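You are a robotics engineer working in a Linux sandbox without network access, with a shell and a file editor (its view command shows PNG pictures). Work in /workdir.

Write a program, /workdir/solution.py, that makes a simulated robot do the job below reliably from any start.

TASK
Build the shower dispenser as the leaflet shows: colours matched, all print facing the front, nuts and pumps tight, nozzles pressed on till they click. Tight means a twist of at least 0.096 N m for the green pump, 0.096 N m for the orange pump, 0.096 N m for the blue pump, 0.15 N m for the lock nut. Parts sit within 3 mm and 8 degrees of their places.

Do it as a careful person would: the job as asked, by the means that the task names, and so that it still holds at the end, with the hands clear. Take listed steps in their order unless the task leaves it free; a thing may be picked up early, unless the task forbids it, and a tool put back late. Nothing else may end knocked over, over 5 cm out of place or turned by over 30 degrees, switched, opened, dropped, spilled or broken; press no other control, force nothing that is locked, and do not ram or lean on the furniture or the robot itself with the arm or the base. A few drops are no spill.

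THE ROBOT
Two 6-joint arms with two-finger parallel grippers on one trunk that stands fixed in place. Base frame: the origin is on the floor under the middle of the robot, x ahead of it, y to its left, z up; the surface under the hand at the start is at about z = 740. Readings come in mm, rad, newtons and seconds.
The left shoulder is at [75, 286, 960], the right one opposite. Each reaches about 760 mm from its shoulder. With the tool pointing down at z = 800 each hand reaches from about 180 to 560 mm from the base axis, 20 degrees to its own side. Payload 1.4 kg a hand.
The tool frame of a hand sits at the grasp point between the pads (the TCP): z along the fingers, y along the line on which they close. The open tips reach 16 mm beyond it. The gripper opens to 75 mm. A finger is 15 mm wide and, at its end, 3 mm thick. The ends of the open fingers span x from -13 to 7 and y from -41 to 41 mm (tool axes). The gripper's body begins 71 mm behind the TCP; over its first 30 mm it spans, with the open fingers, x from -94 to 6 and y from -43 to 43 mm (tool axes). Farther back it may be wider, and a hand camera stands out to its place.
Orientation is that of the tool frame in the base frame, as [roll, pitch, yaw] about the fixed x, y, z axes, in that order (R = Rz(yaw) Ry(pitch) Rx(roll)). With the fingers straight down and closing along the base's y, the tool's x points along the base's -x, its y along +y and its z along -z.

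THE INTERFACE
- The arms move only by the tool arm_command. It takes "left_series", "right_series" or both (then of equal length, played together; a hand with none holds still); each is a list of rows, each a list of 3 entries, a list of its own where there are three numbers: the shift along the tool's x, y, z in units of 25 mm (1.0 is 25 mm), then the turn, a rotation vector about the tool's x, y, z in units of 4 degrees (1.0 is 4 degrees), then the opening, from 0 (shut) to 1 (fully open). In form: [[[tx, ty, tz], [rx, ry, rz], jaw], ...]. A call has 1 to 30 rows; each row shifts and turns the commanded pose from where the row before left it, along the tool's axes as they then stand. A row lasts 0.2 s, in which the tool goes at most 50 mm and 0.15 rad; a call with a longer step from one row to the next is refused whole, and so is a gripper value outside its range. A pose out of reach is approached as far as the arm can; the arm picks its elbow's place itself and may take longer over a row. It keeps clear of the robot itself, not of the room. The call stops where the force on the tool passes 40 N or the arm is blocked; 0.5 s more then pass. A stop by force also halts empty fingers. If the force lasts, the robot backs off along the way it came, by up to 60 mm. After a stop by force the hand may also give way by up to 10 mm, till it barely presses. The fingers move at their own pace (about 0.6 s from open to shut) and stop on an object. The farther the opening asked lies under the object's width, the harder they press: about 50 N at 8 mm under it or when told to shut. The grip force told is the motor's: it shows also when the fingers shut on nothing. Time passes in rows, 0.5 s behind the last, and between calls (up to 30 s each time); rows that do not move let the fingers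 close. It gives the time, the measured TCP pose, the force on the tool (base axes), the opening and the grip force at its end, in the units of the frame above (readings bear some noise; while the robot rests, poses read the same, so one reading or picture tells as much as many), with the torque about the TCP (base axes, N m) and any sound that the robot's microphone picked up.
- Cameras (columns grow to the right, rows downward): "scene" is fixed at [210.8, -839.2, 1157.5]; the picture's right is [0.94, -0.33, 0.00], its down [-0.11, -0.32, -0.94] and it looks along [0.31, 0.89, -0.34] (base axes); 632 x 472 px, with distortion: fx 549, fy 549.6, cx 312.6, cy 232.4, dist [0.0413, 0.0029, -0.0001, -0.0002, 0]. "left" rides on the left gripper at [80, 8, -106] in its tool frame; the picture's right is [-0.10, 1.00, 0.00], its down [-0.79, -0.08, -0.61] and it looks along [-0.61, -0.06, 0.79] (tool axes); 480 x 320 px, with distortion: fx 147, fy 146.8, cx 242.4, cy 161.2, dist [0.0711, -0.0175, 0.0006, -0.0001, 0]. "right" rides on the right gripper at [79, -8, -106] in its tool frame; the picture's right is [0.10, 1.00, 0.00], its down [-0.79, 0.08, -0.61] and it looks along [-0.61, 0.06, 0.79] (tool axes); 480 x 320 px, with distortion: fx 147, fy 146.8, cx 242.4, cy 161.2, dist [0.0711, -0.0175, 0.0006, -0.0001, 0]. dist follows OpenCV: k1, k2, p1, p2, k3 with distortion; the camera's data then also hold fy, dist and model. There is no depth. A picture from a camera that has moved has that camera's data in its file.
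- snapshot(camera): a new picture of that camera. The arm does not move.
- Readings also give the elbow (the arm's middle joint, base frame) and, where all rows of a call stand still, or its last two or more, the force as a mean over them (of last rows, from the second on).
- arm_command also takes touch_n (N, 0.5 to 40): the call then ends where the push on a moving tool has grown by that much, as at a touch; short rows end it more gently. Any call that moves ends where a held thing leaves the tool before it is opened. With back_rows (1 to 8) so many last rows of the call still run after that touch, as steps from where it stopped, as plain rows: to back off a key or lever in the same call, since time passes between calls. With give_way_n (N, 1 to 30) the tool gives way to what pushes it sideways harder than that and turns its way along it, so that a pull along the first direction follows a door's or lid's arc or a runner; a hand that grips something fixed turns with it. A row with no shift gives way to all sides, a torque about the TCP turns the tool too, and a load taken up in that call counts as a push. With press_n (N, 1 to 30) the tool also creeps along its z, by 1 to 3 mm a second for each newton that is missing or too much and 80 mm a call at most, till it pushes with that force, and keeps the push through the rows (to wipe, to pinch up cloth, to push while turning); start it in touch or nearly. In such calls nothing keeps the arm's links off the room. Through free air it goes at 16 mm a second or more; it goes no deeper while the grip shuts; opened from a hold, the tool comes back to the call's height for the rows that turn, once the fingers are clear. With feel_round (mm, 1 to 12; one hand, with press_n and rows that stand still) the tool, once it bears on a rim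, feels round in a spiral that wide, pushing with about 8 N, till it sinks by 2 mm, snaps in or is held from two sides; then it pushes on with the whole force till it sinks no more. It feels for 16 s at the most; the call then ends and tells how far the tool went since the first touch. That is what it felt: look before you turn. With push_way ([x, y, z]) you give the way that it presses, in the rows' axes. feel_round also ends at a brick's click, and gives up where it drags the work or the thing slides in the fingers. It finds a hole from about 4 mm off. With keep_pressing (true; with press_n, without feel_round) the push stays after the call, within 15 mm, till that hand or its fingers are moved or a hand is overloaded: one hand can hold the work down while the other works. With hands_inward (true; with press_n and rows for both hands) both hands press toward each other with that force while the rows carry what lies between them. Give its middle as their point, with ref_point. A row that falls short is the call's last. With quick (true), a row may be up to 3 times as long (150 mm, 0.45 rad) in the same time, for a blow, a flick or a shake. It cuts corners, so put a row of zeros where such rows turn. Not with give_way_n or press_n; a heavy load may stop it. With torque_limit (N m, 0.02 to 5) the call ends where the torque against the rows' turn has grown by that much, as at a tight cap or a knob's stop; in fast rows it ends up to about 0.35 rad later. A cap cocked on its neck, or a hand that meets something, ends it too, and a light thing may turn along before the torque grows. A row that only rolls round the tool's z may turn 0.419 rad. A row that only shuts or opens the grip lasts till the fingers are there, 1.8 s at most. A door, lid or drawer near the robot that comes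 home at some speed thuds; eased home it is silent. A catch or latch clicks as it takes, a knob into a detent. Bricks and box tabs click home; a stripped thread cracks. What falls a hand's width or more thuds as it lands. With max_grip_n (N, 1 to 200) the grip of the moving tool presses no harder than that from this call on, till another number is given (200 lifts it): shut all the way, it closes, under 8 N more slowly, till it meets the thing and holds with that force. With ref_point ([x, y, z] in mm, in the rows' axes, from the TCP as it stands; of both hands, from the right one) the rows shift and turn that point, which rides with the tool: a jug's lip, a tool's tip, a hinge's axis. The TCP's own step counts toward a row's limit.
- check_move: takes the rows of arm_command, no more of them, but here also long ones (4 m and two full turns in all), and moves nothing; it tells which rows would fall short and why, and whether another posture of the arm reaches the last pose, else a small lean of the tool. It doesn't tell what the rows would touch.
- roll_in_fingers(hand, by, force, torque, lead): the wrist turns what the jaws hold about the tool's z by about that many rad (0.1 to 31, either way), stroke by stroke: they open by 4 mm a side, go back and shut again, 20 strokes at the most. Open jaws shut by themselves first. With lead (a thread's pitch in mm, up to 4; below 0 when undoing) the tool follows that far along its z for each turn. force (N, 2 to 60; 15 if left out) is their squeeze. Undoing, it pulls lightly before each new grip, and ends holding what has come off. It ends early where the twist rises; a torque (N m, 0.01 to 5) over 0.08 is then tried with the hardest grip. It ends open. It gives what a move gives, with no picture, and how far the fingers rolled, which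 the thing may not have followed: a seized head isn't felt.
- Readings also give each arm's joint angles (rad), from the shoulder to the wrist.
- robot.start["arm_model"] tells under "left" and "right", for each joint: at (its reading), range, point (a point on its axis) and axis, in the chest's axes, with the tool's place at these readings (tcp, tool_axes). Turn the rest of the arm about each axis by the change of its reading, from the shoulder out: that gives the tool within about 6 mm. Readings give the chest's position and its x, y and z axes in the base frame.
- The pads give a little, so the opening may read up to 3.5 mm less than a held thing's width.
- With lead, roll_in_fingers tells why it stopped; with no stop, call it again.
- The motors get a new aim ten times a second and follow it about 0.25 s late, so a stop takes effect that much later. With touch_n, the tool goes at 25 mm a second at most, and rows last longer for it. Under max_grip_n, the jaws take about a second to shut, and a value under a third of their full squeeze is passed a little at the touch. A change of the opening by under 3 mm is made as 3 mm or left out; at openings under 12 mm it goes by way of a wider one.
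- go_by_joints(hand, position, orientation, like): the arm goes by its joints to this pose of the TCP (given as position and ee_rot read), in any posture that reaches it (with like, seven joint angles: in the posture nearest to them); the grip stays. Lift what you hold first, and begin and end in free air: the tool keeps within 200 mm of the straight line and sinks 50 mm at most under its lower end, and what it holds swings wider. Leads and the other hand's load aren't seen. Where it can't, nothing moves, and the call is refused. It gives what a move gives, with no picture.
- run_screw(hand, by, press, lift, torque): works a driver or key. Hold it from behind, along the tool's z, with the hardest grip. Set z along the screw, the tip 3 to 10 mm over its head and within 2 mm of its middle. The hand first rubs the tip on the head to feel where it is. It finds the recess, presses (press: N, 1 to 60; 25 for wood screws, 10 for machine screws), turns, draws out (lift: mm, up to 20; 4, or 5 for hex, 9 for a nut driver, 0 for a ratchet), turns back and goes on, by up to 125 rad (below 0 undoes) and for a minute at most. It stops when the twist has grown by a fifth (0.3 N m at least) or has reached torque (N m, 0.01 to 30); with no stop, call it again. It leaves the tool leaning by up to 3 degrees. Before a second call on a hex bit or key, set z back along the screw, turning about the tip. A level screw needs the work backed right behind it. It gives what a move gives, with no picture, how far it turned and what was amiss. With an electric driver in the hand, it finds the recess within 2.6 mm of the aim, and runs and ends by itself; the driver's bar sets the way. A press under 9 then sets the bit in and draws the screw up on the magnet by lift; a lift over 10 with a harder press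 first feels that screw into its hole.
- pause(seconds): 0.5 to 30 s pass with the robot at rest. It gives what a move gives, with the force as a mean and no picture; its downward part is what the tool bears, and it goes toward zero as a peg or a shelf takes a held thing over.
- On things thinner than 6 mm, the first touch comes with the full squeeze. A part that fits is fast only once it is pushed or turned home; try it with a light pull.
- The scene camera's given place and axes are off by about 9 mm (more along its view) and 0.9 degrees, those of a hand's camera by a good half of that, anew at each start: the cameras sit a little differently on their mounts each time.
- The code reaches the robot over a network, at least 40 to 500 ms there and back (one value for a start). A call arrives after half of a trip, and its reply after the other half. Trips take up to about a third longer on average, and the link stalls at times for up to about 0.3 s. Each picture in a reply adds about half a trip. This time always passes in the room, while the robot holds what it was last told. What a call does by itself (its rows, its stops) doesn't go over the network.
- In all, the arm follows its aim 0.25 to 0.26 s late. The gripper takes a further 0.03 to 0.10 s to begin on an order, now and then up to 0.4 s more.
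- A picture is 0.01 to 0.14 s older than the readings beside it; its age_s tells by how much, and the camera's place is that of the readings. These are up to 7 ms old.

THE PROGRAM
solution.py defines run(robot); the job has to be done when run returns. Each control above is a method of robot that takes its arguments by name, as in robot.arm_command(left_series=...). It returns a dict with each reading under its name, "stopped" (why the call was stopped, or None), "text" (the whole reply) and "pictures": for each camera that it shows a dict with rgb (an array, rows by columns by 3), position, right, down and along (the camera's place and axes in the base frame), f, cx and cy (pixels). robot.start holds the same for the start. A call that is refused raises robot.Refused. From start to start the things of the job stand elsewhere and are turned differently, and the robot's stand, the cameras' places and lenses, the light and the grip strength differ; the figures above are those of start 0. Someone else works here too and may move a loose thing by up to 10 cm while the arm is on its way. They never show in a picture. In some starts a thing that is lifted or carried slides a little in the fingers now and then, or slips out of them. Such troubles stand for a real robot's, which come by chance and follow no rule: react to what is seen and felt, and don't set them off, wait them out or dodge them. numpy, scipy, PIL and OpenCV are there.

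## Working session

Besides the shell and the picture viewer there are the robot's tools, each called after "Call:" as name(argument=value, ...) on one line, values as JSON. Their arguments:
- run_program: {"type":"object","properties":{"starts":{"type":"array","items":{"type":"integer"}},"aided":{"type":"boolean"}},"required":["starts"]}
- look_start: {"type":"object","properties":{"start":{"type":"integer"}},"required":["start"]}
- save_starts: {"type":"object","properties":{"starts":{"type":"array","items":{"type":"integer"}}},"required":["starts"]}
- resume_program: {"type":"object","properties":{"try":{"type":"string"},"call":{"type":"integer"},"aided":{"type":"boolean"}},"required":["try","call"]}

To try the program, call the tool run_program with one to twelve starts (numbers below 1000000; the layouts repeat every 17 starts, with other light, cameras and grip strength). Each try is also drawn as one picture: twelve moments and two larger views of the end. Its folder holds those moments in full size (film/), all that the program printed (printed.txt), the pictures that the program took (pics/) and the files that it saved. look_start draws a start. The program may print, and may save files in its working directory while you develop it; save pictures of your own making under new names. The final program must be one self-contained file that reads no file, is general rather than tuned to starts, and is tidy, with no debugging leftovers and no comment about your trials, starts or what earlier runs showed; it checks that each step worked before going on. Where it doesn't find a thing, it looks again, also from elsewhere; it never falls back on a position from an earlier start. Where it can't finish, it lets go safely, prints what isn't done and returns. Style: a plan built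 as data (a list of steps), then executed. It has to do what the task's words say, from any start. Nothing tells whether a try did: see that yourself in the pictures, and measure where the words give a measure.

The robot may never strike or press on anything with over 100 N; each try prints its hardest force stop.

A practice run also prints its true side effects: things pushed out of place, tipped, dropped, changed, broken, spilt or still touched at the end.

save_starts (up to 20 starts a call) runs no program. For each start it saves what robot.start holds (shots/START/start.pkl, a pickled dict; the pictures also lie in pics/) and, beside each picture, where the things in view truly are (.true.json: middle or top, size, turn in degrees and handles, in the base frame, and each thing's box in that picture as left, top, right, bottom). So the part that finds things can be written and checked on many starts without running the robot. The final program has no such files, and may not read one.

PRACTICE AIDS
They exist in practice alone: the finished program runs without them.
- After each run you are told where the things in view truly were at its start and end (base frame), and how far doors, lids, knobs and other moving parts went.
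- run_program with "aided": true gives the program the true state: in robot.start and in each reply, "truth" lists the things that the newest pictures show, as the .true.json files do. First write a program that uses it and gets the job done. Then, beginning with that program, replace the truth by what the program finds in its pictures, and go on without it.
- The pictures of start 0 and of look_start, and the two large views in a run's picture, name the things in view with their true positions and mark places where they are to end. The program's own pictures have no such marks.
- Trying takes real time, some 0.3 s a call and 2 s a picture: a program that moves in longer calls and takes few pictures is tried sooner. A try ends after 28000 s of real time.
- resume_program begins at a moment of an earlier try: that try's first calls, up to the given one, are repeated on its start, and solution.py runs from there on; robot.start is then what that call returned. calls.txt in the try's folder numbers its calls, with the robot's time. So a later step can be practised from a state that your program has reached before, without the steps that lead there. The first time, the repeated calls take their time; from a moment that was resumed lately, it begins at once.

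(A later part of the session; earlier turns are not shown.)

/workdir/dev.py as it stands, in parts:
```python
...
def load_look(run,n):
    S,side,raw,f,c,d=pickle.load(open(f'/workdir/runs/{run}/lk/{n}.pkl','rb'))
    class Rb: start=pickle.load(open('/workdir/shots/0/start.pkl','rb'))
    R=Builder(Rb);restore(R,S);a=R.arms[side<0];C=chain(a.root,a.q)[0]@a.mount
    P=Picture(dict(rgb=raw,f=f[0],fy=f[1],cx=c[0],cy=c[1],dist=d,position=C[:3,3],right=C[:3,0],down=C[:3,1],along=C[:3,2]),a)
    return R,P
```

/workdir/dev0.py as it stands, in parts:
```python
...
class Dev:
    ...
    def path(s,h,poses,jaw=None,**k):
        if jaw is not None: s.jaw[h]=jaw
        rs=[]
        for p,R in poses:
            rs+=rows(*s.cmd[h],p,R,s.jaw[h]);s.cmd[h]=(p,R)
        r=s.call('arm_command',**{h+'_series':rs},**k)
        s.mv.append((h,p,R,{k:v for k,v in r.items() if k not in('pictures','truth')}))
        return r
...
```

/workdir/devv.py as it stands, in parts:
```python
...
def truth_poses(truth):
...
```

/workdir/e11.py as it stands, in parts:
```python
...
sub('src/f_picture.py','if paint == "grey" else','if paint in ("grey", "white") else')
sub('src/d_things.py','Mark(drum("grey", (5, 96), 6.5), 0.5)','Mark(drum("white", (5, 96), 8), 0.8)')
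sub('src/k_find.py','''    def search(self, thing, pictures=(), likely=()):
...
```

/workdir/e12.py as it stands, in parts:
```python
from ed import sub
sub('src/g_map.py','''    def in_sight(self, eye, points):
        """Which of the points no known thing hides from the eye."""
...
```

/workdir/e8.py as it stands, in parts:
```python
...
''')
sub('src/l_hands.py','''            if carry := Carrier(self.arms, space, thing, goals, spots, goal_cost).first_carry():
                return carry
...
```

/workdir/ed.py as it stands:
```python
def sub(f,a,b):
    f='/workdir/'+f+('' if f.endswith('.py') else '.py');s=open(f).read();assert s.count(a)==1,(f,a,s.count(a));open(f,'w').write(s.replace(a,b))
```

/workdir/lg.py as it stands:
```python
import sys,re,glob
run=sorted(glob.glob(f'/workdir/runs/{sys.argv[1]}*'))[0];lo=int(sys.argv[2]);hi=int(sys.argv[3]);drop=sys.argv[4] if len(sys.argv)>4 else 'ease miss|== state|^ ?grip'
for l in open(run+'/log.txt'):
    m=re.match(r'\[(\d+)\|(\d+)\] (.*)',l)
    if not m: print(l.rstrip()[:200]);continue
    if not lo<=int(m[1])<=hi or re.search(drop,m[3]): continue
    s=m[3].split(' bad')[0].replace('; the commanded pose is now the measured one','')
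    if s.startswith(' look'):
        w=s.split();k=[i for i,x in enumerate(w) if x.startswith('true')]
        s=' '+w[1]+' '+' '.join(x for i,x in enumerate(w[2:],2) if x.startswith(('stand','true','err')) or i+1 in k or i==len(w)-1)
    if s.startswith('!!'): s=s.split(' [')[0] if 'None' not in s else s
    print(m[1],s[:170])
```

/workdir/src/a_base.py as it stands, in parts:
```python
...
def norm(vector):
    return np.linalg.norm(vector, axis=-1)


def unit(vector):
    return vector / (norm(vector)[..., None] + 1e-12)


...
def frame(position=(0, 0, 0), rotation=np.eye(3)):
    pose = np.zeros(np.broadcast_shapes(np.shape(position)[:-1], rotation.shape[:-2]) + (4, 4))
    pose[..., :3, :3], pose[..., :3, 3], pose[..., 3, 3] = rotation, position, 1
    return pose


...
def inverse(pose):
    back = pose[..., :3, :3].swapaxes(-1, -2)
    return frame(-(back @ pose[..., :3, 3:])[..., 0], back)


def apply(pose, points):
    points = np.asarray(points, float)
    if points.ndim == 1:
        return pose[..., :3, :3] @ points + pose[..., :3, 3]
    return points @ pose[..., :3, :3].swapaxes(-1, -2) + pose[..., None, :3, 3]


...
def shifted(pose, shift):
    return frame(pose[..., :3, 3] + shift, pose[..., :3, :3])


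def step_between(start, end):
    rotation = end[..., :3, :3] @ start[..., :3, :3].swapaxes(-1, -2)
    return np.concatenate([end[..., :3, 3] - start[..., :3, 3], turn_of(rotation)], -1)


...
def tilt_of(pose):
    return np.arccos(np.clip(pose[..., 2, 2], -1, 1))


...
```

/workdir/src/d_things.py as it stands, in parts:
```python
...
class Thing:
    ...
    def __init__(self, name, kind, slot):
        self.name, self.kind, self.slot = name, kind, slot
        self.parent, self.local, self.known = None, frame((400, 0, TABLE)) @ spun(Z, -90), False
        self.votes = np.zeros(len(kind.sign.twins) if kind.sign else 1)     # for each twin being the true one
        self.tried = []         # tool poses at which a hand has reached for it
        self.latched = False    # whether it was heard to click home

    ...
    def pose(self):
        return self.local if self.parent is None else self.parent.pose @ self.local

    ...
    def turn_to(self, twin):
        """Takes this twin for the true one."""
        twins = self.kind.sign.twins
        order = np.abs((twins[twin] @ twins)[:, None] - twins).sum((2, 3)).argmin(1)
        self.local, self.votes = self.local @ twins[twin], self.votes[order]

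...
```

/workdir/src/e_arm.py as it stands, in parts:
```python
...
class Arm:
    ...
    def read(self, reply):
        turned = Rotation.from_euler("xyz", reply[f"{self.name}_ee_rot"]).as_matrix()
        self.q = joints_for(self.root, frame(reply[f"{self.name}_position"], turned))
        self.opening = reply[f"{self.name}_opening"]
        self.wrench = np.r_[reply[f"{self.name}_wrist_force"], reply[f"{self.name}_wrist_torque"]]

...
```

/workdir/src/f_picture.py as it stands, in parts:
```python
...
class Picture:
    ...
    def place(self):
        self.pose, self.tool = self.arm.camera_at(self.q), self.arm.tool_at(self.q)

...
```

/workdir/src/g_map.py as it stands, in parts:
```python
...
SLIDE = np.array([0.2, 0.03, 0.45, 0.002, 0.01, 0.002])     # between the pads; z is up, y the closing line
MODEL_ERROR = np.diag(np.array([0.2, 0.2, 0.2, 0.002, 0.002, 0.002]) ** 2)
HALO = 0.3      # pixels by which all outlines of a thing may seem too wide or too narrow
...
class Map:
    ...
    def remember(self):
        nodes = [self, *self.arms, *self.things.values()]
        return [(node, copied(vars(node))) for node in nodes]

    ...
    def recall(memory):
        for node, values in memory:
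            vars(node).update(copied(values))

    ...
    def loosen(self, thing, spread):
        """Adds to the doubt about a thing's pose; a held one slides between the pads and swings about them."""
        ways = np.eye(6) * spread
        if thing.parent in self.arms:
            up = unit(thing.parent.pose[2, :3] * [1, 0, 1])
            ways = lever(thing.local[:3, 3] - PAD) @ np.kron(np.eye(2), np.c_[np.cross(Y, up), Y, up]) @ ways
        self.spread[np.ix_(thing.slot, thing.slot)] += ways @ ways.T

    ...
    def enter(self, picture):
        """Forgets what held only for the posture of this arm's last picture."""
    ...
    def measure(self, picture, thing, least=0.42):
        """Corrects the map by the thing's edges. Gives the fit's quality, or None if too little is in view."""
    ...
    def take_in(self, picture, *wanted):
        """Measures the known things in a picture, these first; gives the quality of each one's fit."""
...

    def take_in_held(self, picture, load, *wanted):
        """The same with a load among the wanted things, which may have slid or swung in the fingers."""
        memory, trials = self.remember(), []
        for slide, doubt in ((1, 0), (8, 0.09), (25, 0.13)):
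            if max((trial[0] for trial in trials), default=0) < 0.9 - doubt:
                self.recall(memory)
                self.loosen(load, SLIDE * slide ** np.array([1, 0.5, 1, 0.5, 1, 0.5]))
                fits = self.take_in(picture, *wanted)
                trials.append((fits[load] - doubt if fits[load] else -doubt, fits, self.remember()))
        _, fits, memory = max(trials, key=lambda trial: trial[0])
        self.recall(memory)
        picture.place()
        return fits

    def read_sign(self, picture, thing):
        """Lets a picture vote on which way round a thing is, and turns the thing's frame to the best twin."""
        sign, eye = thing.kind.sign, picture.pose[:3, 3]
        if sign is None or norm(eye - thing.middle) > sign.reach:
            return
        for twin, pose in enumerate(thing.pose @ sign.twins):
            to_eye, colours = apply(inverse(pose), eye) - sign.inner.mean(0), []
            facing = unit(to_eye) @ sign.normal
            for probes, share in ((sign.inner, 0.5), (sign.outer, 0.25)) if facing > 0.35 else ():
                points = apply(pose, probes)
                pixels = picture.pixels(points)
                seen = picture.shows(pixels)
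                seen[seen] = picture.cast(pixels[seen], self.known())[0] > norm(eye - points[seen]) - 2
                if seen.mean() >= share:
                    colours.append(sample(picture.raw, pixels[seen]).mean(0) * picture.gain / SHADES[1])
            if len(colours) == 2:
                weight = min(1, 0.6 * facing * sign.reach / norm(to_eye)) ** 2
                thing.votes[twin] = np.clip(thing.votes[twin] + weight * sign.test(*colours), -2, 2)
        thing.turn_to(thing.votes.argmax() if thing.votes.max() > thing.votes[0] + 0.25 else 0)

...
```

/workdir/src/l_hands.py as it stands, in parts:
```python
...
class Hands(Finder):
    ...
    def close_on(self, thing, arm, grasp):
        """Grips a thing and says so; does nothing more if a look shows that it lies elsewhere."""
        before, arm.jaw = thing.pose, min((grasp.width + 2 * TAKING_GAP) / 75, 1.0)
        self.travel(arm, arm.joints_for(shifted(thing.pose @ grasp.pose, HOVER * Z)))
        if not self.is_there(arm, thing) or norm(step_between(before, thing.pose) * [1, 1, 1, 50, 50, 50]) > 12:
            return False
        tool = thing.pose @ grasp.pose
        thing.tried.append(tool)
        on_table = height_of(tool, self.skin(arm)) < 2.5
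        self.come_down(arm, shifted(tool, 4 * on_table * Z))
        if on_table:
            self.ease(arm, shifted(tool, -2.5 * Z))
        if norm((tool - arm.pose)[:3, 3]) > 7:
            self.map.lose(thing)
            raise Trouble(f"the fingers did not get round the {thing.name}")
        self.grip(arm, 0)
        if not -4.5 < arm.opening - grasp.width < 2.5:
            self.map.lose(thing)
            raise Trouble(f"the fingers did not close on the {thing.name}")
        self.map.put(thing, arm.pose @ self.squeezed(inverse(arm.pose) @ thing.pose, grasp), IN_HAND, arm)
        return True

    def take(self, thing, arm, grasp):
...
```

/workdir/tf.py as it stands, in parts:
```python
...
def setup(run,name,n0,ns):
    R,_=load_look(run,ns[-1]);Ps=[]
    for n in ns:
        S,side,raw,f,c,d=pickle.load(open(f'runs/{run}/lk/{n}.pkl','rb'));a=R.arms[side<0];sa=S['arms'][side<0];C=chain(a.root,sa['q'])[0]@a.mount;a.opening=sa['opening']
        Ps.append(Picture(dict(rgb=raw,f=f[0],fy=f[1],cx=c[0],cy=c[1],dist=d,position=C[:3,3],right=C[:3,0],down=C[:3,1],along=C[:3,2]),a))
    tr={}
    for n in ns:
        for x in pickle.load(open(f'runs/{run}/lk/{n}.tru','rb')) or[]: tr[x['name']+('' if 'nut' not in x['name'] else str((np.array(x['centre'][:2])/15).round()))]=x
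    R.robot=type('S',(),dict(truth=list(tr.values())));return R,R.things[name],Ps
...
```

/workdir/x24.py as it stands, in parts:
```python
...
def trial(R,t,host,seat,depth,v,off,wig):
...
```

```bash
cd /workdir && cat > hy.py <<'E'
from dev import *
import sys
out=[]
for run in sorted(sum([glob.glob(f'runs/{k}*') for k in sys.argv[2:]],[])):
    ns=sorted(int(os.path.basename(f)[:-4]) for f in glob.glob(run+'/lk/*.pkl'));prev=None
    for n in ns:
        S,side,*_=pickle.load(open(f'{run}/lk/{n}.pkl','rb'));an='left' if side>0 else 'right'
        held=[k for k,v in S['things'].items() if v[1]==an and v[2]]
        if held and prev and prev[0]==held[0]: out.append((run[5:],n,prev[1],held[0]))
        prev=(held[0],n) if held else None
pickle.dump(out,open(sys.argv[1],'wb'));print(len(out))
import collections;print(collections.Counter(o[3].split()[-1] for o in out))
E
python3 hy.py v/held.pkl 025 029; cat src/f_picture.py | sed -n 1,180p
```

```text
2149
Counter({'nameplate': 569, 'pump': 556, 'flask': 441, 'nozzle': 285, 'nut': 202, 'bar': 96})


# ---------------------------------------------------------------- pictures

HUES = {"table": (0.14, -0.33), "grey": (0.05, -0.13), "wood": (0.31, -0.56),
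        "green": (-0.42, -0.54), "orange": (0.56, -0.92), "blue": (-0.33, 0.27)}
COARSE = 3


def hue_of(rgb):
    logs = np.log(cv2.GaussianBlur(rgb.astype(np.float32), (0, 0), 0.6) + 2)
    return logs[..., ::2] - logs[..., 1:2]


def contrast(first, second):
    """Colour weights that rise from one paint to the other, or zeros where the sign is open."""
    if "black" in (first, second):
        return np.full(3, ((first == "black") - (second == "black")) / 3)
    if first == second or not {first, second} & set(COLOURS):
        return np.zeros(3)
    return unit(unit(SHADES[PAINTS.index(second)]) - unit(SHADES[PAINTS.index(first)]))


CONTRASTS = np.array([[contrast(first, second) for second in PAINTS] for first in PAINTS])


def sample(image, pixels, mode=cv2.INTER_LINEAR, **options):
    count, width = pixels.size // 2, 1024
    flat = np.zeros((count + width - count % width, 2), np.float32)
    flat[:count] = pixels.reshape(-1, 2)
    values = cv2.remap(image, flat.reshape(-1, width, 2), None, mode, **options)
    return values.reshape(-1, *image.shape[2:])[:count].reshape(pixels.shape[:-1] + image.shape[2:])


class Picture:
    """One picture of a hand's camera, with its lens and the arm's posture at that moment."""

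    def __init__(self, data, arm):
        self.arm, self.hand = arm, Shape(hand_solids(arm.side, arm.opening)[:-2])
        self.q = joints_for(arm.root, camera_pose(data) @ inverse(arm.mount))
        self.raw = np.asarray(data["rgb"], np.uint8)
        self.size = np.array(self.raw.shape[1::-1])
        self.focal = np.array([data["f"], data.get("fy", data["f"])])
        self.centre = np.array([data["cx"], data["cy"]])
        self.dist = np.asarray(data.get("dist", np.zeros(5)), float)
        self.place()
        if arm.tint is None:
            arm.tint = self.table_tint()
        self.likeness = self.sort_paints(self.raw * arm.tint)

    def place(self):
        self.pose, self.tool = self.arm.camera_at(self.q), self.arm.tool_at(self.q)

    def table_tint(self):
        """The gains that give the table its usual hue in this camera."""
        pixels = self.pixels(grid(np.arange(220, 600, 6), np.arange(-500, 500, 6), [TABLE]))
        pixels = pixels[self.shows(pixels)]
        hues = sample(hue_of(self.raw), pixels[~self.cast(pixels, [])[2]])
        mode = np.median(hues, 0)
        for radius in (0.12, 0.08, 0.05, 0.05):
            mode = np.median(hues[norm(hues - mode) < radius], 0)
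        return np.exp(np.insert(HUES["table"] - mode, 1, 0)).astype(np.float32)

    def sort_paints(self, rgb):
        """For each paint, how much each pixel looks like it, from -100 to 100."""
        hues = hue_of(rgb)
        gaps = {name: norm(hues - np.float32(hue)) for name, hue in HUES.items()}
        lead = {name: (np.min([gaps[other] for other in gaps if other != name], 0) - gaps[name]) / 0.08
                for name in gaps}
        lead["orange"] = np.minimum(-0.58 - hues[..., 1], hues[..., 0] - 0.25) / 0.08
        lead["blue"] = (hues[..., 1] - hues[..., 0] + 0.03) / 0.1
        level = np.median(rgb[..., 1][lead["table"] > 0.5]) if (lead["table"] > 0.5).any() else 170
        light = rgb.max(-1) / level
        for colour in (*COLOURS, "wood"):
            lead[colour] = np.minimum(lead[colour], (light - 0.1) / 0.08)
        lead["black"] = (0.42 - light) / 0.15
        pale = np.maximum(lead["grey"], (light / cv2.blur(light + 0.01, (15, 15)) - 1.12) / 0.08)
        lead["white"] = cv2.dilate(np.minimum(pale, (light - 0.6) / 0.1), np.ones((2, 2)))
        lead["grey"] = np.maximum(lead["grey"], (0.15 - light) / 0.08)
        self.gain = self.arm.tint * np.float32(170 / level)
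        return {name: (100 * np.clip(value, -1, 1)).astype(np.int8) for name, value in lead.items()}

    def distort(self, flat):
        k1, k2, p1, p2, k3 = self.dist
        x, y = flat[..., 0], flat[..., 1]
        r2 = x * x + y * y
        held = np.minimum(r2, 4.0)
        radial = 1 + held * (k1 + held * (k2 + held * k3))
        return np.stack([x * radial + 2 * p1 * x * y + p2 * (r2 + 2 * x * x),
                         y * radial + p1 * (r2 + 2 * y * y) + 2 * p2 * x * y], -1)

    def pixels(self, points):
        local = (points - self.pose[:3, 3]) @ self.pose[:3, :3]
        flat = local[..., :2] / np.maximum(local[..., 2:], 1.0)
        flat /= np.maximum(norm(flat)[..., None] / 6, 1)
        return self.distort(flat) * self.focal + self.centre

    def rays(self, pixels):
        flat = seen = (pixels - self.centre) / self.focal
        for _ in range(6):
            flat = flat + seen - self.distort(flat)
        return unit(np.concatenate([flat, np.ones_like(flat[..., :1])], -1)) @ self.pose[:3, :3].T

    def shows(self, pixels, margin=4):
        return ((pixels >= margin) & (pixels <= self.size - 1 - margin)).all(-1)

    def cast(self, pixels, things):
        """What the hand and these things put at these pixels: distance, paint, and whether it is the hand."""
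        rays = self.rays(pixels).reshape(-1, 3)
        depth, paint, hand = np.full(len(rays), 5000.0), np.zeros(len(rays), int), np.zeros(len(rays), bool)
        for shape, pose in [(thing.kind, thing.pose) for thing in things] + [(self.hand, self.tool)]:
            far, painted = shape.cast(apply(inverse(pose), self.pose[:3, 3]), rays @ pose[:3, :3])
            nearer = far < depth
            depth[nearer], paint[nearer], hand[nearer] = far[nearer], painted[nearer], shape is self.hand
        return [value.reshape(pixels.shape[:-1]) for value in (depth, paint, hand)]

    def edge_offsets(self, pixels, normals, contrasts, ridges, reach):
        """Along each normal: where the picture has a line of the kind expected, and how clear it is."""
        steps = np.arange(-np.ceil(3 * reach) - 2.5, np.ceil(3 * reach) + 2.6, 0.5)
        line, along = pixels[:, None] + normals[:, None] * steps[:, None], normals[:, None, ::-1] * [1, -1]
        rgb = self.raw * self.gain
        profile = sum(sample(rgb, line + k * along, borderMode=cv2.BORDER_REPLICATE) for k in (-1, 0, 1)) / 3
        rise = profile[:, 5:-3] - profile[:, 3:-5]
        answer = np.where(contrasts.any(1)[:, None], (rise * contrasts[:, None]).sum(-1), 0.4 * norm(rise))
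        answer[ridges] = 0.5 * (profile[:, 4:-4] - (profile[:, 8:] + profile[:, :-8]) / 2)[ridges].mean(-1)
        before, here, after, steps = answer[:, :-2], answer[:, 1:-1], answer[:, 2:], steps[5:-5]
        merit = ((here >= before) & (here > after)) * np.maximum(here, 0) * np.exp(-(steps / reach) ** 2 / 2)
        best = np.arange(len(pixels)), merit.argmax(1)
        bend = np.minimum(before[best] - 2 * here[best] + after[best], -1e-6)
        offsets = steps[best[1]] + np.clip(0.25 * (before[best] - after[best]) / bend, -0.25, 0.25)
        return offsets, (merit[best] > 0) * here[best] ** 2 / (here[best] ** 2 + 12)


class Backdrop:
    """A picture together with what the hand and the known things hide or explain in it."""

    def __init__(self, picture, things):
        self.picture = picture
        cells = grid(*[np.arange(COARSE // 2, size + COARSE, COARSE) for size in picture.size[::-1]])[:, ::-1]
        depth, paint, _ = picture.cast(cells.reshape(-1, len(np.unique(cells[:, 0])), 2), things)
        self.depth, self.paint = cv2.erode(depth.astype(np.float32), np.ones((3, 3))), paint
        self.maps = {}

    def enlarged(self, coarse):
        width, height = self.picture.size
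        return coarse.repeat(COARSE, 0).repeat(COARSE, 1)[:height, :width]

    def open_map(self, paint):
        """A paint's likeness, with zeros where a known thing has that paint."""
        if paint not in self.maps:
            alike = [PAINTS.index(name) for name in (("steel", "white", "black") if paint in ("grey", "white") else [paint])]
            taken = cv2.dilate(np.isin(self.paint, alike).astype(np.uint8), np.ones((3, 3)))
            likeness = self.picture.likeness[paint]
            if paint == "orange":
                wooden = self.enlarged(self.paint == PAINTS.index("wood"))
                likeness = np.where(wooden, np.minimum(likeness, -self.picture.likeness["wood"]), likeness)
            self.maps[paint] = (likeness * self.enlarged(taken == 0)).astype(np.int16)
        return self.maps[paint]

    def paint_at(self, paint, points, distance):
        """From -1 to 1, how much these points look like a paint; zero where that is hidden or explained."""
        pixels = self.picture.pixels(points)
        free = sample(self.depth, pixels / COARSE - 0.33, mode=cv2.INTER_NEAREST) > distance - 12
        return sample(self.open_map(paint), pixels) * free / 100

    def evidence(self, kind, poses):
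        """For each pose: how well the marks' outlines agree with the picture, and how much of them is in view."""
        total, eyes = np.zeros((2, len(poses))), apply(inverse(poses), self.picture.pose[:3, 3])
        for mark in kind.marks:
            facing = mark.faces @ eyes.T > (mark.faces * mark.points).sum(-1)[..., None]
            point, pose = np.nonzero(facing[0] != facing[1])
            placed = np.einsum("nij,...nj->...ni", poses[pose, :3, :3], mark.probes[:, :, point], optimize=True)
            distance = norm(eyes[pose] - mark.points[point])
            inside, outside = self.paint_at(mark.paint, (placed + poses[pose, :3, 3]).astype(np.float32), distance)
            seen = (inside != 0) & (outside != 0)
            weights = mark.lengths[point] * np.minimum(1, 250 / distance) * mark.share
            weights /= np.bincount(pose, mark.lengths[point], len(poses))[pose]
            for row, values in zip(total, (seen * (inside - outside) / 2, seen)):
                row += np.bincount(pose, weights * values.mean(0), len(poses))
        return total
```

```bash
cd /workdir && cat > hy2.py <<'E'
from dev import *
L=pickle.load(open('v/held.pkl','rb'));rng=np.random.default_rng(0)
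sel=[]
for kind,k in (('nut',200),('nozzle',200),('pump',90),('flask',70),('nameplate',70),('bar',40)):
    c=[o for o in L if o[3].endswith(kind)];sel+=[c[i] for i in rng.permutation(len(c))[:k]]
part=int(sys.argv[1]);res=[]
for run,n,p,name in sel[part::2]:
    R,P=load_look(run,n);M=R.map;t=R.things[name];a=P.arm
    S0=pickle.load(open(f'runs/{run}/lk/{p}.pkl','rb'))[0]
    post=t.local;t.local=S0['things'][name][0]
    # skip holds whose estimate was already wrong
    tru=pickle.load(open(f'runs/{run}/lk/{n}.tru','rb')) or []
    c=[x for x in tru if x['name'].replace('lock ','')==('nut' if 'nut' in t.name else t.name)]
    if not c: continue
    x=min(c,key=lambda x:norm(x['centre']-t.middle));T=truth_poses(tru)
    err=norm(apply(inverse(R.things['stand'].pose),t.middle)-apply(inverse(T['stand']),x['centre'])) if 'stand' in T else -1
    dt=abs(tilt_of(t.pose)/DEG-x['tilt'])
    base=t.local;up=unit(a.pose[2,:3]*[1,0,1]);mem=M.remember();q={}
    def tr(drop,spread):
        M.recall(mem);P.place();t.local=shifted(base,-drop*up);M.spread[t.slot,:]=M.spread[:,t.slot]=0;M.loosen(t,np.array([.4,.3,.4,.006,.015,.006]));M.loosen(t,spread)
        f=M.measure(P,t,0.05) or 0;m=step_between(base@frame(t.kind.middle),t.local@frame(t.kind.middle));return f,-m[:3]@up,norm(m[:3]),m[4]/DEG
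    for d in (-12,-8,-4,0,4,8,12,16): q[d]=tr(d,SLIDE*[2,1,3,1,2,1]);q['s',d]=tr(d,SLIDE) if d<=0 else None
    q['swing']=tr(0,np.array([1.5,.1,1.5,.01,.3,.01]))
    res.append((run,n,name,err,dt,q))
pickle.dump(res,open(f'v/hy{part}.pkl','wb'))
E
time (python3 hy2.py 0 & python3 hy2.py 1; wait)
```

```text
real	3m49.823s
user	7m32.137s
sys	0m1.969s
```

```bash
cd /workdir && cat > hy3.py <<'E'
import pickle,numpy as np
res=pickle.load(open('v/hy0.pkl','rb'))+pickle.load(open('v/hy1.pkl','rb'))
P=lambda x:np.round(np.percentile(x,[0,2,10,50,90,98,100]),2)
for kind in('nut','nozzle','pump','flask','nameplate','bar'):
    R=[r for r in res if r[2].endswith(kind) and r[3]<3.5 and r[4]<5]
    print(kind,len(R))
    base=np.array([r[5]['s',0][0] for r in R]);print('  base      ',P(base))
    fl=np.array([max([r[5][d][0] for d in(4,8,12,16) if r[5][d][1]>2.5]+[0]) for r in R]);print('  false down',P(fl-base))
    sw=np.array([r[5]['swing'][0]*(abs(r[5]['swing'][3])>6 or r[5]['swing'][2]>3) for r in R]);print('  false swing',P(sw-base))
    for d in(-4,-8,-12):
        st=np.array([r[5]['s',d][0] for r in R]);good=np.array([r[5][0][0] for r in R]);print('  true',d,P(good-st),'stay q',P(st)[[2,3,4]])
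E
python3 hy3.py
```

```text
nut 153
  base       [0.37 0.45 0.62 0.75 0.85 0.87 0.96]
  false down [-0.62 -0.5  -0.43 -0.28 -0.11  0.05  0.39]
  false swing [-0.96 -0.87 -0.85 -0.74 -0.59  0.11  0.25]
  true -4 [-0.14  0.02  0.26  0.45  0.61  0.69  0.73] stay q [0.16 0.28 0.46]
  true -8 [0.02 0.19 0.29 0.46 0.59 0.66 0.77] stay q [0.18 0.28 0.41]
  true -12 [-0.1  -0.03  0.06  0.28  0.5   0.6   0.64] stay q [0.28 0.43 0.6 ]
nozzle 181
  base       [0.4  0.47 0.55 0.67 0.76 0.79 0.81]
  false down [-0.59 -0.55 -0.49 -0.35 -0.18  0.    0.05]
  false swing [-0.81 -0.79 -0.75 -0.59 -0.05  0.1   0.22]
  true -4 [0.04 0.16 0.27 0.44 0.56 0.64 0.67] stay q [0.13 0.23 0.33]
  true -8 [0.13 0.22 0.28 0.45 0.57 0.62 0.71] stay q [0.14 0.22 0.31]
  true -12 [0.13 0.21 0.27 0.43 0.56 0.61 0.66] stay q [0.15 0.24 0.33]
pump 82
  base       [0.61 0.65 0.68 0.78 0.87 0.93 0.93]
  false down [-0.54 -0.53 -0.46 -0.26 -0.14 -0.1  -0.07]
  false swing [-0.93 -0.93 -0.87 -0.77  0.01  0.06  0.18]
  true -4 [0.14 0.18 0.21 0.36 0.47 0.57 0.58] stay q [0.26 0.44 0.61]
  true -8 [0.21 0.25 0.28 0.43 0.56 0.61 0.62] stay q [0.18 0.39 0.56]
  true -12 [0.21 0.29 0.32 0.45 0.61 0.65 0.72] stay q [0.14 0.36 0.5 ]
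flask 62
  base       [0.5  0.51 0.55 0.74 0.9  0.94 0.94]
  false down [-0.32 -0.31 -0.26 -0.17 -0.04  0.01  0.03]
  false swing [-0.94 -0.93 -0.89 -0.68 -0.23 -0.11 -0.09]
  true -4 [-0.01  0.    0.01  0.14  0.23  0.28  0.33] stay q [0.39 0.63 0.83]
  true -8 [0.04 0.06 0.12 0.2  0.32 0.33 0.38] stay q [0.39 0.52 0.66]
  true -12 [0.09 0.09 0.16 0.26 0.41 0.54 0.55] stay q [0.33 0.47 0.59]
nameplate 63
  base       [0.48 0.49 0.57 0.73 0.82 0.9  0.99]
  false down [-0.36 -0.35 -0.29 -0.18 -0.01  0.02  0.05]
  false swing [-0.99 -0.9  -0.81 -0.63 -0.15  0.08  0.09]
  true -4 [0.02 0.04 0.12 0.32 0.47 0.51 0.52] stay q [0.24 0.38 0.62]
  true -8 [0.01 0.1  0.21 0.35 0.49 0.53 0.54] stay q [0.26 0.38 0.51]
  true -12 [0.11 0.14 0.26 0.39 0.52 0.58 0.67] stay q [0.21 0.33 0.46]
bar 40
  base       [0.79 0.82 0.84 0.87 0.91 0.94 0.95]
  false down [-0.46 -0.4  -0.33 -0.19 -0.1  -0.03 -0.01]
  false swing [-0.95 -0.94 -0.91 -0.87 -0.82 -0.16 -0.15]
  true -4 [-0.06 -0.04 -0.01  0.01  0.17  0.3   0.5 ] stay q [0.7  0.84 0.91]
  true -8 [0.18 0.21 0.34 0.47 0.62 0.86 0.87] stay q [0.23 0.42 0.55]
  true -12 [0.4  0.41 0.46 0.57 0.77 0.9  0.95] stay q [0.09 0.29 0.42]
```

```bash
cd /workdir && cat > e20.py <<'E'
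from ed import sub
old=open('src/g_map.py').read();a=old.index('    def take_in_held');b=old.index('    def read_sign')
new='''    def take_in_held(self, picture, load, *wanted):
        """The same with a load among the wanted things, which may have slid down or swung in the fingers."""
        self.enter(picture)
        up, trials = unit(load.parent.pose[2, :3] * [1, 0, 1]), []
        guesses = [(load.local, SLIDE, 0), (load.gripped, 2 * SLIDE, 0.08),
                   *[(shifted(load.local, -drop * up), 2.5 * SLIDE, 0.11) for drop in (4, 8, 12, 16)], (load.local, SWING, 0.27)]
        memory = self.remember()
        for local, spread, doubt in guesses:
            if not trials or trials[0][0] < 0.9 - doubt:
                load.local = local
                self.loosen(load, spread)
                trials.append(((self.measure(picture, load, least=0.1) or 0) - doubt, local, spread))
                self.recall(memory)
                picture.place()
        _, load.local, spread = max(trials, key=lambda trial: trial[0])
        self.loosen(load, spread)
        return self.take_in(picture, *wanted)

'''
open('src/g_map.py','w').write(old[:a]+new+old[b:])
sub('src/g_map.py',"MODEL_ERROR =","SWING = np.array([1.5, 0.1, 1.5, 0.01, 0.3, 0.01])\nMODEL_ERROR =")
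sub('src/d_things.py',"        self.latched = False ","        self.gripped = None     # its pose in the hand as that took it\n        self.latched = False ")
sub('src/d_things.py',"self.local, self.votes = self.local @ twins[twin], self.votes[order]","self.local, self.gripped, self.votes = self.local @ twins[twin], self.gripped @ twins[twin], self.votes[order]")
sub('src/d_things.py',"self.gripped = None     #","self.gripped = frame()  #")
sub('src/l_hands.py',"IN_HAND, arm)\n        return True","IN_HAND, arm)\n        thing.gripped = thing.local\n        return True")
E
PYTHONPATH=. python3 e20.py; python3 lg.py 029_start1050 684 780 | cut -c1-150
```

```text
686  r stand:.74 bpum:.87 true[62,8,91]y47t0 err[0.1,0.1,1.1]
686 STEP blue nozzle
686 take blue nozzle right [403.3,-252.9,739.9] head 48 pitch 30 w 21.2
688  r bnoz:.85 true[219,-54,9]y33t0 err[1.3,1.9,1.1]
694  r bnoz:.59 true[218,-52,54]y35t1 err[1.7,-0.1,2]
696  r stand:.70 bnoz:.66 true[64,-6,188]y4t1 err[-1.4,3.4,-4.7]
696 insert blue nozzle
698  r stand:.74 bnoz:.52 true[66,-10,184]y4t22 err[-1.9,2.9,-7.1]
700  r stand:.74 bnoz:.55 true[65,-8,185]y4t23 err[-1.7,2.5,-7.1]
702  r stand:.73 bnoz:.64 true[66,-9,183]y5t23 err[-2.1,5.2,-8.2]
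704  r stand:.71 bnoz:.54 true[63,-10,181]y4t18 err[-2.6,4.8,-7.9]
706  grope 1 at [3.9,0.6,131] miss [1.5,-1.9,-1.5] [-0.6,-0.6,-0.1]
707  grope 25 at [2.8,-2,130.1] miss [2.8,-2,-2.4] [-0.7,-0.6,-0.2]
708  r stand:.72 bnoz:.69 true[68,-10,172]y4t13 err[-2.8,5.8,-6.4]
708  feel_in True [0,0,0] -2.9
715  press False soft 3.1 calls 7 [-46.2,-20.2,-72.4] [-6.6,14.8,0.4] [-2,-1.9,21.6]
716  r stand:.60 bnoz:.54 true[86,-52,90]y9t50 err[0.8,-2.7,4.3]
716 TROUBLE blue nozzle the blue nozzle is not on its stem ['attempt', 'click_on']
716 STEP blue nozzle
719  r stand:.71 bnoz:.70 true[63,-2,183]y11t66 err[-1.7,5.2,-4.1]
719 insert blue nozzle
719 TROUBLE blue nozzle the right arm cannot reach that far ['attempt', 'click_on', 'bring', 'insert', 'insert', 'settle', 'ease', 'ease', 'line']
719 STEP blue nozzle
719 set_down blue nozzle [305.9,-210.6,740] -30 0
721  r bnoz:.65 true[181,-151,43]y64t24 err[2.5,0.2,-5.7]
726  r bnoz:.98 true[170,-153,9]y56t0 err[0.7,0.6,1.7]
726 take blue nozzle right [301.5,-201,740] head 72 pitch 10 w 21.2
728  r bnoz:.83 true[170,-153,9]y56t0 err[0.4,0.3,1.7]
734  r bnoz:.61 true[170,-155,53]y58t0 err[0.6,-0.4,2.3]
736  r stand:.76 bnoz:.84 true[65,-5,190]y1t3 err[-1.6,6,-4.5]
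736 insert blue nozzle
738  r stand:.71 bnoz:.80 true[65,-12,185]y0t3 err[-0.7,5.5,-5.5]
740  r stand:.77 bnoz:.87 true[64,-10,180]y0t3 err[-1.1,5.2,-4.6]
742  r stand:.73 bnoz:.75 true[65,-11,181]y0t3 err[-1,5.1,-5.6]
744  r stand:.73 bnoz:.77 true[65,-11,181]y0t4 err[-1.6,5.5,-4.7]
746  grope 1 at [4.5,-1.3,129] miss [2,-3.8,-3.5] [-0.9,-0.7,-0.3]
747  r stand:.76 bnoz:.93 true[67,-10,169]y0t4 err[-1.2,5.6,-5.5]
747  feel_in True [0,0,0] -4.8
754  press False soft 3.1 calls 7 [-50.9,-18.3,-62] [-6.8,15.7,0.4] [1.1,1.2,22.9]
755  r stand:.69 bnoz:.73 true[86,-56,99]y8t49 err[-0.9,7.8,-22.9]
755 TROUBLE blue nozzle the blue nozzle is not on its stem ['attempt', 'click_on']
755 STEP blue nozzle
756 set_down blue nozzle [296.7,-295.8,740] -90 0
758  r bnoz:.69 true[257,-168,61]y6t40 err[0.5,4.8,-27.2]
763  r bnoz:.00 true[240,-135,8]y79t88 err[16.3,-26.9,2.6]
763 search blue nozzle [285,-295.8,748.9]
765  r 
767  r 
769  r 
769  found [313.5,-280.2,748.1] tilt 90 yaw 77 [0] true[240,-135,8]y79t88 err[-0.1,0.5,4.2]
769 take blue nozzle right [304.4,-268.9,750.6] head 77 pitch 49 w 44.6
771  r bnoz:.70 true[240,-135,8]y79t88 err[0.3,0.1,4.1]
776 TROUBLE blue nozzle the fingers did not close on the blue nozzle ['attempt', 'click_on', 'bring', 'fetch', 'take', 'take', 'close_on']
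776 STEP blue nozzle
778 search blue nozzle [313.3,-280.6,748.1]
780  r 
```

```bash
cd /workdir && python3 lg.py 029_start1048 755 814 | cut -c1-150; echo;  python3 lg.py 029_start1045 645 775 | grep -v '^[0-9]*  [rl] $'| cut -c1-150; grep -h ' press ' runs/029*/log.txt | cut -c1-110
```

```text
755  r stand:.00 bpum:.88 true[61.9,9.1,91]y45t0 err[0.4,-1,1.4]
755 STEP blue nozzle
755 take blue nozzle right [323.9,-303.5,740.1] head -43 pitch 20 w 21.2
757  r bnoz:.74 true[206.7,-95.4,9]y-71t0 err[0.8,0.7,1]
761  r bnoz:.54 true[206.7,-97.4,55]y-71t0 err[0.7,0.7,1]
763  r stand:.67 bnoz:.56 true[64.1,-2.9,187]y1t1 err[-1,0.5,0.4]
763 insert blue nozzle
765  r stand:.65 bnoz:.66 true[63.1,-3.9,177]y1t1 err[-2.3,4.2,-4.1]
767  r stand:.67 bnoz:.62 true[64.1,-7.9,182]y1t3 err[-1.8,4.4,-4.3]
769  grope 1 at [4.8,-1.6,130.1] miss [2.3,-4,-2.4] [-0.7,-0.6,-0]
770  r stand:.67 bnoz:.69 true[68.2,-8.8,169]y1t3 err[-2.5,3.9,-4.6]
770  feel_in True [0,0,0] -4.0
777 !! arm_command stopped in row 1 (right hand): the force on the tool passed its limit at 40 N (the readings are from after the stop)
777 TROUBLE blue nozzle the arm was stopped: stopped in row 1 (right hand): the force on the tool passed its limit at 40 N (the readings are from afte
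777 STEP blue nozzle
778 !! go_by_joints None ['stops so far: 1, the hardest at 40 N']
779 !! go_by_joints None ['stops so far: 1, the hardest at 40 N']
780 !! arm_command None ['stops so far: 1, the hardest at 40 N']
781 !! arm_command None ['stops so far: 1, the hardest at 40 N']
782  r stand:.74 bnoz:.63 true[62,-0.9,187]y22t78 err[-1.2,2.3,-1.1]
782 insert blue nozzle
782 TROUBLE blue nozzle the right arm cannot reach that far ['attempt', 'click_on', 'bring', 'insert', 'insert', 'settle', 'ease', 'ease', 'line']
782 STEP blue nozzle
782 set_down blue nozzle [295.2,-278.5,740] -120 0
783 !! arm_command None ['stops so far: 1, the hardest at 40 N']
784  r bnoz:.57 true[184.4,-134.8,36]y-19t54 err[1,1,-1.2]
785 !! arm_command None ['stops so far: 1, the hardest at 40 N']
786 !! arm_command None ['stops so far: 1, the hardest at 40 N']
787 !! arm_command None ['stops so far: 1, the hardest at 40 N']
788 !! arm_command None ['stops so far: 1, the hardest at 40 N']
789  r bnoz:.00 true[193.1,-116.6,9]y-7t0 err[-5.6,-15.3,0.6]
789 take blue nozzle right [311.3,-280.6,740] head 6 pitch 9 w 21.2
790 !! arm_command None ['stops so far: 1, the hardest at 40 N']
791  r bnoz:.83 true[193.1,-116.6,9]y-7t0 err[1,-0.5,1.2]
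792 !! arm_command None ['stops so far: 1, the hardest at 40 N']
793 !! arm_command None ['stops so far: 1, the hardest at 40 N']
794 !! arm_command None ['stops so far: 1, the hardest at 40 N']
795  r bnoz:.64 true[194.1,-118.6,54]y-8t0 err[0.9,0.6,0.4]
796 !! arm_command None ['stops so far: 1, the hardest at 40 N']
797  r stand:.75 bnoz:.64 true[61.1,-4.9,191]y-2t2 err[1.2,0.4,-0.2]
797 insert blue nozzle
798 !! arm_command None ['stops so far: 1, the hardest at 40 N']
799  r stand:.76 bnoz:.70 true[61.1,-3.9,180]y-2t2 err[0.7,1.1,0.4]
800 !! arm_command None ['stops so far: 1, the hardest at 40 N']
801  r stand:.77 bnoz:.69 true[62.1,-3.9,177]y-2t1 err[0.3,0.7,0]
802 !! arm_command None ['stops so far: 1, the hardest at 40 N']
803 !! arm_command None ['stops so far: 1, the hardest at 40 N']
803  grope 1 at [1,1,129.5] miss [-1.4,-1.5,-3] [-0.3,0.1,0]
804  r stand:.74 bnoz:.87 true[62.1,-2.9,164]y-2t1 err[-0.5,4.8,-5.3]
804  feel_in True [0,0,0] -8.5
805 !! arm_command None ['stops so far: 1, the hardest at 40 N']
806 !! arm_command None ['stops so far: 1, the hardest at 40 N']
807 !! arm_command None ['stops so far: 1, the hardest at 40 N']
808 !! arm_command None ['heard: snap', 'stops so far: 1, the hardest at 40 N']
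809 !! arm_command None ['stops so far: 1, the hardest at 40 N']
809  press True soft 2.8 calls 5 [-1.1,0.7,-6.8] [-0.1,0.3,-0.1] [-0.2,0.7,20.1]
810 !! arm_command None ['stops so far: 1, the hardest at 40 N']
811 !! arm_command None ['stops so far: 1, the hardest at 40 N']
812 !! arm_command None ['stops so far: 1, the hardest at 40 N']
813  r stand:.72 bnoz:.84 true[62.1,-2.9,158]y-2t1 err[0.4,-0.6,0.2]
814 !! arm_command None ['stops so far: 1, the hardest at 40 N']
814 END cpu 228.827981175 pics 249

645  r stand:.85 bpum:.82 true[61.9,8.1,91]y28t0 err[0.5,-0.4,1.3]
645 STEP green nozzle
645 take green nozzle right [451.8,-198.3,740.1] head 85 pitch 50 w 21.2
647  r gnoz:.89 true[281.6,-29.1,9]y71t0 err[0.8,-1.5,0.7]
653  r gnoz:.70 true[282.6,-30.1,53]y72t0 err[-1.1,-1.9,-0.2]
655  r stand:.93 gnoz:.75 true[-65.9,-7.2,188]y-1t1 err[0.7,2.4,-0.9]
655 insert green nozzle
657  r stand:.89 gnoz:.75 true[-62.9,-4.1,177]y-2t1 err[0.2,1.7,-0.8]
659  r stand:.82 gnoz:.75 true[-61.9,-5.1,175]y-2t2 err[0.9,1.3,-0.4]
661  grope 1 at [2.2,0.7,130.4] miss [-0.3,-1.8,-2.1] [-0.6,-0,0.3]
662  grope 25 at [0.1,-0.3,128.8] miss [0.1,-0.3,-3.7] [-0.4,-0.1,-0]
663  r stand:.87 gnoz:.75 true[-62.9,-4.1,164]y-2t1 err[0.9,0.6,-0.2]
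663  feel_in True [0,0,0] -4.1
666 !! arm_command stopped in row 1 (right hand): the arm was blocked
667 !! go_by_joints None ['stops so far: 1']
668 !! go_by_joints None ['stops so far: 1']
669 !! arm_command None ['stops so far: 1']
669  press False soft 7.9 calls 6 [2,-0.3,-1.7] [-0,-0.5,-0.6] [-1.2,-1.9,11.9]
670  r stand:.86 gnoz:.71 true[-64,-3.1,162]y-2t1 err[1.7,0.6,-0.1]
671 !! arm_command None ['stops so far: 1']
672 !! arm_command None ['stops so far: 1']
673 !! arm_command None ['stops so far: 1']
674  r stand:.92 bpum:.70 true[61.9,8.1,91]y28t0 err[0.5,-0.2,1.4]
674 press_on_top
675 !! arm_command None ['stops so far: 1']
676 !! arm_command None ['stops so far: 1']
677  l stand:.83 bpum:.64 true[61.9,8.1,91]y28t0 err[0.5,-0.2,1.4]
678 !! arm_command None ['stops so far: 1']
679 !! arm_command None ['stops so far: 1']
680 !! arm_command None ['stops so far: 1']
681 !! arm_command None ['stops so far: 1']
682 !! arm_command None ['stops so far: 1']
683 !! arm_command None ['stops so far: 1']
684 !! arm_command None ['stops so far: 1']
685 !! arm_command None ['stops so far: 1']
686 !! arm_command stopped in row 1 (left hand): the arm was blocked (hand on something outside)
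687 !! go_by_joints None ['stops so far: 2']
688 !! go_by_joints None ['stops so far: 2']
689 !! arm_command None ['stops so far: 2']
689  press False soft 3.4 calls 9 [3.9,-2.5,-1] [-0.7,-0.7,0.2] [1,-0.4,29]
690 !! arm_command None ['stops so far: 2']
691  l stand:.84 bpum:.65 true[61.9,8.1,91]y28t0 err[0.5,-0.2,1.4]
691 TROUBLE green nozzle the green nozzle did not click ['attempt', 'click_on']
691 STEP green nozzle
692 !! arm_command None ['stops so far: 2']
692 search green nozzle [479.6,133.1,901.1]
693 !! arm_command None ['stops so far: 2']
695 !! arm_command None ['stops so far: 2']
697 !! arm_command None ['stops so far: 2']
699 !! arm_command None ['stops so far: 2']
701 !! arm_command None ['stops so far: 2']
703 !! arm_command None ['stops so far: 2']
705 !! arm_command None ['stops so far: 2']
707 !! arm_command None ['stops so far: 2']
709 !! arm_command None ['stops so far: 2']
711 !! arm_command None ['stops so far: 2']
713 !! arm_command None ['stops so far: 2']
715 !! arm_command None ['stops so far: 2']
717 !! arm_command None ['stops so far: 2']
719 !! arm_command None ['stops so far: 2']
721 !! arm_command None ['stops so far: 2']
722  found [481.4,132.3,901.9] tilt 6 yaw 0 [0] true[-61,-3.1,163]y-2t7 err[0.3,2.2,-1.1]
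722 press_on_top
723 !! arm_command None ['stops so far: 2']
724  l stand:.76 bpum:.70 true[61.9,8.1,91]y28t0 err[0.4,-0,1.3]
725 !! arm_command None ['stops so far: 2']
726 !! arm_command None ['stops so far: 2']
727 !! arm_command None ['stops so far: 2']
728 !! arm_command None ['stops so far: 2']
729 !! arm_command None ['stops so far: 2']
730 !! arm_command None ['stops so far: 2']
731 !! arm_command None ['stops so far: 2']
732 !! arm_command None ['stops so far: 2']
733 !! arm_command stopped in row 1 (left hand): the arm was blocked (hand on something outside)
734 !! go_by_joints None ['stops so far: 3']
735 !! go_by_joints None ['stops so far: 3']
736 !! arm_command None ['stops so far: 3']
736  press False soft 3.4 calls 9 [2.8,1.3,-0.1] [0.7,-0.4,0.2] [-4.4,0.7,26]
737 !! arm_command None ['stops so far: 3']
738  l stand:.78 bpum:.71 true[61.9,8.1,91]y28t0 err[0.4,-0,1.3]
738 TROUBLE green nozzle the green nozzle did not click ['attempt', 'click_on']
738 STEP green nozzle
739 !! arm_command None ['stops so far: 3']
739 search green nozzle [480.6,132.6,901.5]
740 !! arm_command None ['stops so far: 3']
742 !! arm_command None ['stops so far: 3']
744 !! arm_command None ['stops so far: 3']
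746 !! arm_command None ['stops so far: 3']
748 !! arm_command None ['stops so far: 3']
750 !! arm_command None ['stops so far: 3']
752 !! arm_command None ['stops so far: 3']
754 !! arm_command None ['stops so far: 3']
755  found [479.1,132.8,900.9] tilt 4 yaw 0 [0] true[-62,-3.1,162]y-1t7 err[0.6,-0,-1.1]
755 press_on_top
756 !! arm_command None ['stops so far: 3']
757  l stand:.82 bpum:.71 true[61.9,8.1,91]y28t0 err[0.4,0.1,1.2]
758 !! arm_command None ['stops so far: 3']
759 !! arm_command None ['stops so far: 3']
760 !! arm_command None ['stops so far: 3']
761 !! arm_command None ['stops so far: 3']
762 !! arm_command None ['stops so far: 3']
763 !! arm_command None ['stops so far: 3']
764 !! arm_command None ['stops so far: 3']
765 !! arm_command None ['stops so far: 3']
766 !! arm_command None ['heard: snap', 'stops so far: 3']
767 !! arm_command None ['stops so far: 3']
767  press True soft 3.4 calls 7 [7.1,-10.5,87.1] [-5.3,-11.6,-0.6] [-3.1,-0.4,32.2]
768 !! arm_command None ['stops so far: 3']
769  l stand:.68 bpum:-1.00 true[61.9,8.1,91]y28t0 err[0.4,0.1,1.2]
769 STEP orange nozzle
770 !! arm_command None ['stops so far: 3']
770 take orange nozzle right [521.1,-286.8,739.8] head 27 pitch 40 w 21.2
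771 !! arm_command None ['stops so far: 3']
772 !! arm_command None ['stops so far: 3']
773  r onoz:.83 true[356.5,33.2,9]y-3t0 err[1.5,-0.6,-0.7]
774 !! arm_command None ['stops so far: 3']
775 !! arm_command None ['stops so far: 3']
[707|1671]  press True soft 6.8 calls 7 [3.9,1.9,-5.6] [-0,-0.4,-0.2] [-0.4,-0.1,16.7]
[731|1718]  press True soft 6.6 calls 4 [1.1,1.4,-6.3] [0,-0.3,-0.1] [0.4,0.4,15.3]
[782|1834]  press True soft 4.1 calls 6 [3.3,0.7,-7.7] [-0.1,-0.4,-0.1] [-4.1,-0.7,24.4]
[572|1313]  press True soft 4.9 calls 5 [1.7,-0.8,-6.5] [-0.1,-0.2,0.1] [-0.6,0.6,20.1]
[649|1492]  press True soft 4.8 calls 6 [1.6,1.7,-7.5] [0.1,0.2,-0.1] [-2.1,0.2,25.6]
[697|1599]  press True soft 5.7 calls 8 [2.8,2,-7.2] [0.1,-0.2,-0.1] [-2.3,-0.5,21.3]
[652|1450]  press True soft 4.7 calls 6 [2.8,0.2,-6.9] [-0.1,0.1,-0.3] [-2.3,-2.4,27.3]
[715|1579]  press True soft 4.2 calls 6 [2.8,1.1,-5.8] [0.2,-0.1,-0.2] [-3.1,-1.6,26.4]
[746|1633]  press True soft 3.8 calls 6 [4.4,0.8,-6.5] [0.1,-0.4,-0.1] [-3.1,-1,25.1]
[669|1509]  press False soft 7.9 calls 6 [2,-0.3,-1.7] [-0,-0.5,-0.6] [-1.2,-1.9,11.9]
[689|1542]  press False soft 3.4 calls 9 [3.9,-2.5,-1] [-0.7,-0.7,0.2] [1,-0.4,29]
[736|1654]  press False soft 3.4 calls 9 [2.8,1.3,-0.1] [0.7,-0.4,0.2] [-4.4,0.7,26]
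[767|1722]  press True soft 3.4 calls 7 [7.1,-10.5,87.1] [-5.3,-11.6,-0.6] [-3.1,-0.4,32.2]
[793|1771]  press False soft 6.7 calls 7 [1.8,1,-2.6] [0,0.2,-0.5] [-1.4,-0.7,18.6]
[813|1803]  press True soft 3.7 calls 9 [2.7,-1.7,-3.4] [-0.2,-0.3,0.1] [-4.1,0.8,26]
[837|1850]  press True soft 6.3 calls 4 [3.1,1.9,-6.8] [-0.3,0,-0.2] [-0.8,-0.7,15.8]
[635|1484]  press True soft 5.2 calls 8 [1,-1,-6.2] [0.4,0.6,0.2] [-0.7,0.3,22.6]
[689|1588]  press True soft 5.3 calls 5 [1.3,-0.4,-7.5] [0,0.4,-0.1] [-2.5,-1.9,20.5]
[711|1631]  press True soft 4.6 calls 4 [1.5,-0,-6.3] [-0.3,0.1,-0.2] [-3.2,0,15]
[563|1420]  press True soft 5.3 calls 5 [2.1,1.9,-6.9] [-0.1,-0.2,-0.3] [-2.5,-1.7,21.7]
[608|1515]  press True soft 3.5 calls 5 [1.2,1.8,-4.9] [0.1,-0.2,0.1] [-2.6,-2.4,22.7]
[638|1579]  press True soft 4.9 calls 5 [1.8,1,-5.6] [-0.2,-0.4,-0.1] [-0.9,-0.9,20.7]
[684|1617]  press True soft 5.1 calls 6 [1.8,0.3,-7.7] [-0.1,0,0.2] [0,0.8,23.9]
[751|1775]  press True soft 4.4 calls 9 [4.6,1.1,-8.1] [0.1,-0.5,-0.6] [-1.8,-0.5,27.9]
[809|1869]  press True soft 2.8 calls 5 [-1.1,0.7,-6.8] [-0.1,0.3,-0.1] [-0.2,0.7,20.1]
[636|1421]  press True soft 4.6 calls 4 [2.2,0.6,-6.1] [0,-0.8,0.3] [-0.7,3.7,18.8]
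[682|1500]  press True soft 4.1 calls 5 [0.7,-0.6,-6] [0.3,-0.3,0.1] [-1,-0.4,23]
[715|1557]  press False soft 3.1 calls 7 [-46.2,-20.2,-72.4] [-6.6,14.8,0.4] [-2,-1.9,21.6]
[754|1618]  press False soft 3.1 calls 7 [-50.9,-18.3,-62] [-6.8,15.7,0.4] [1.1,1.2,22.9]
```

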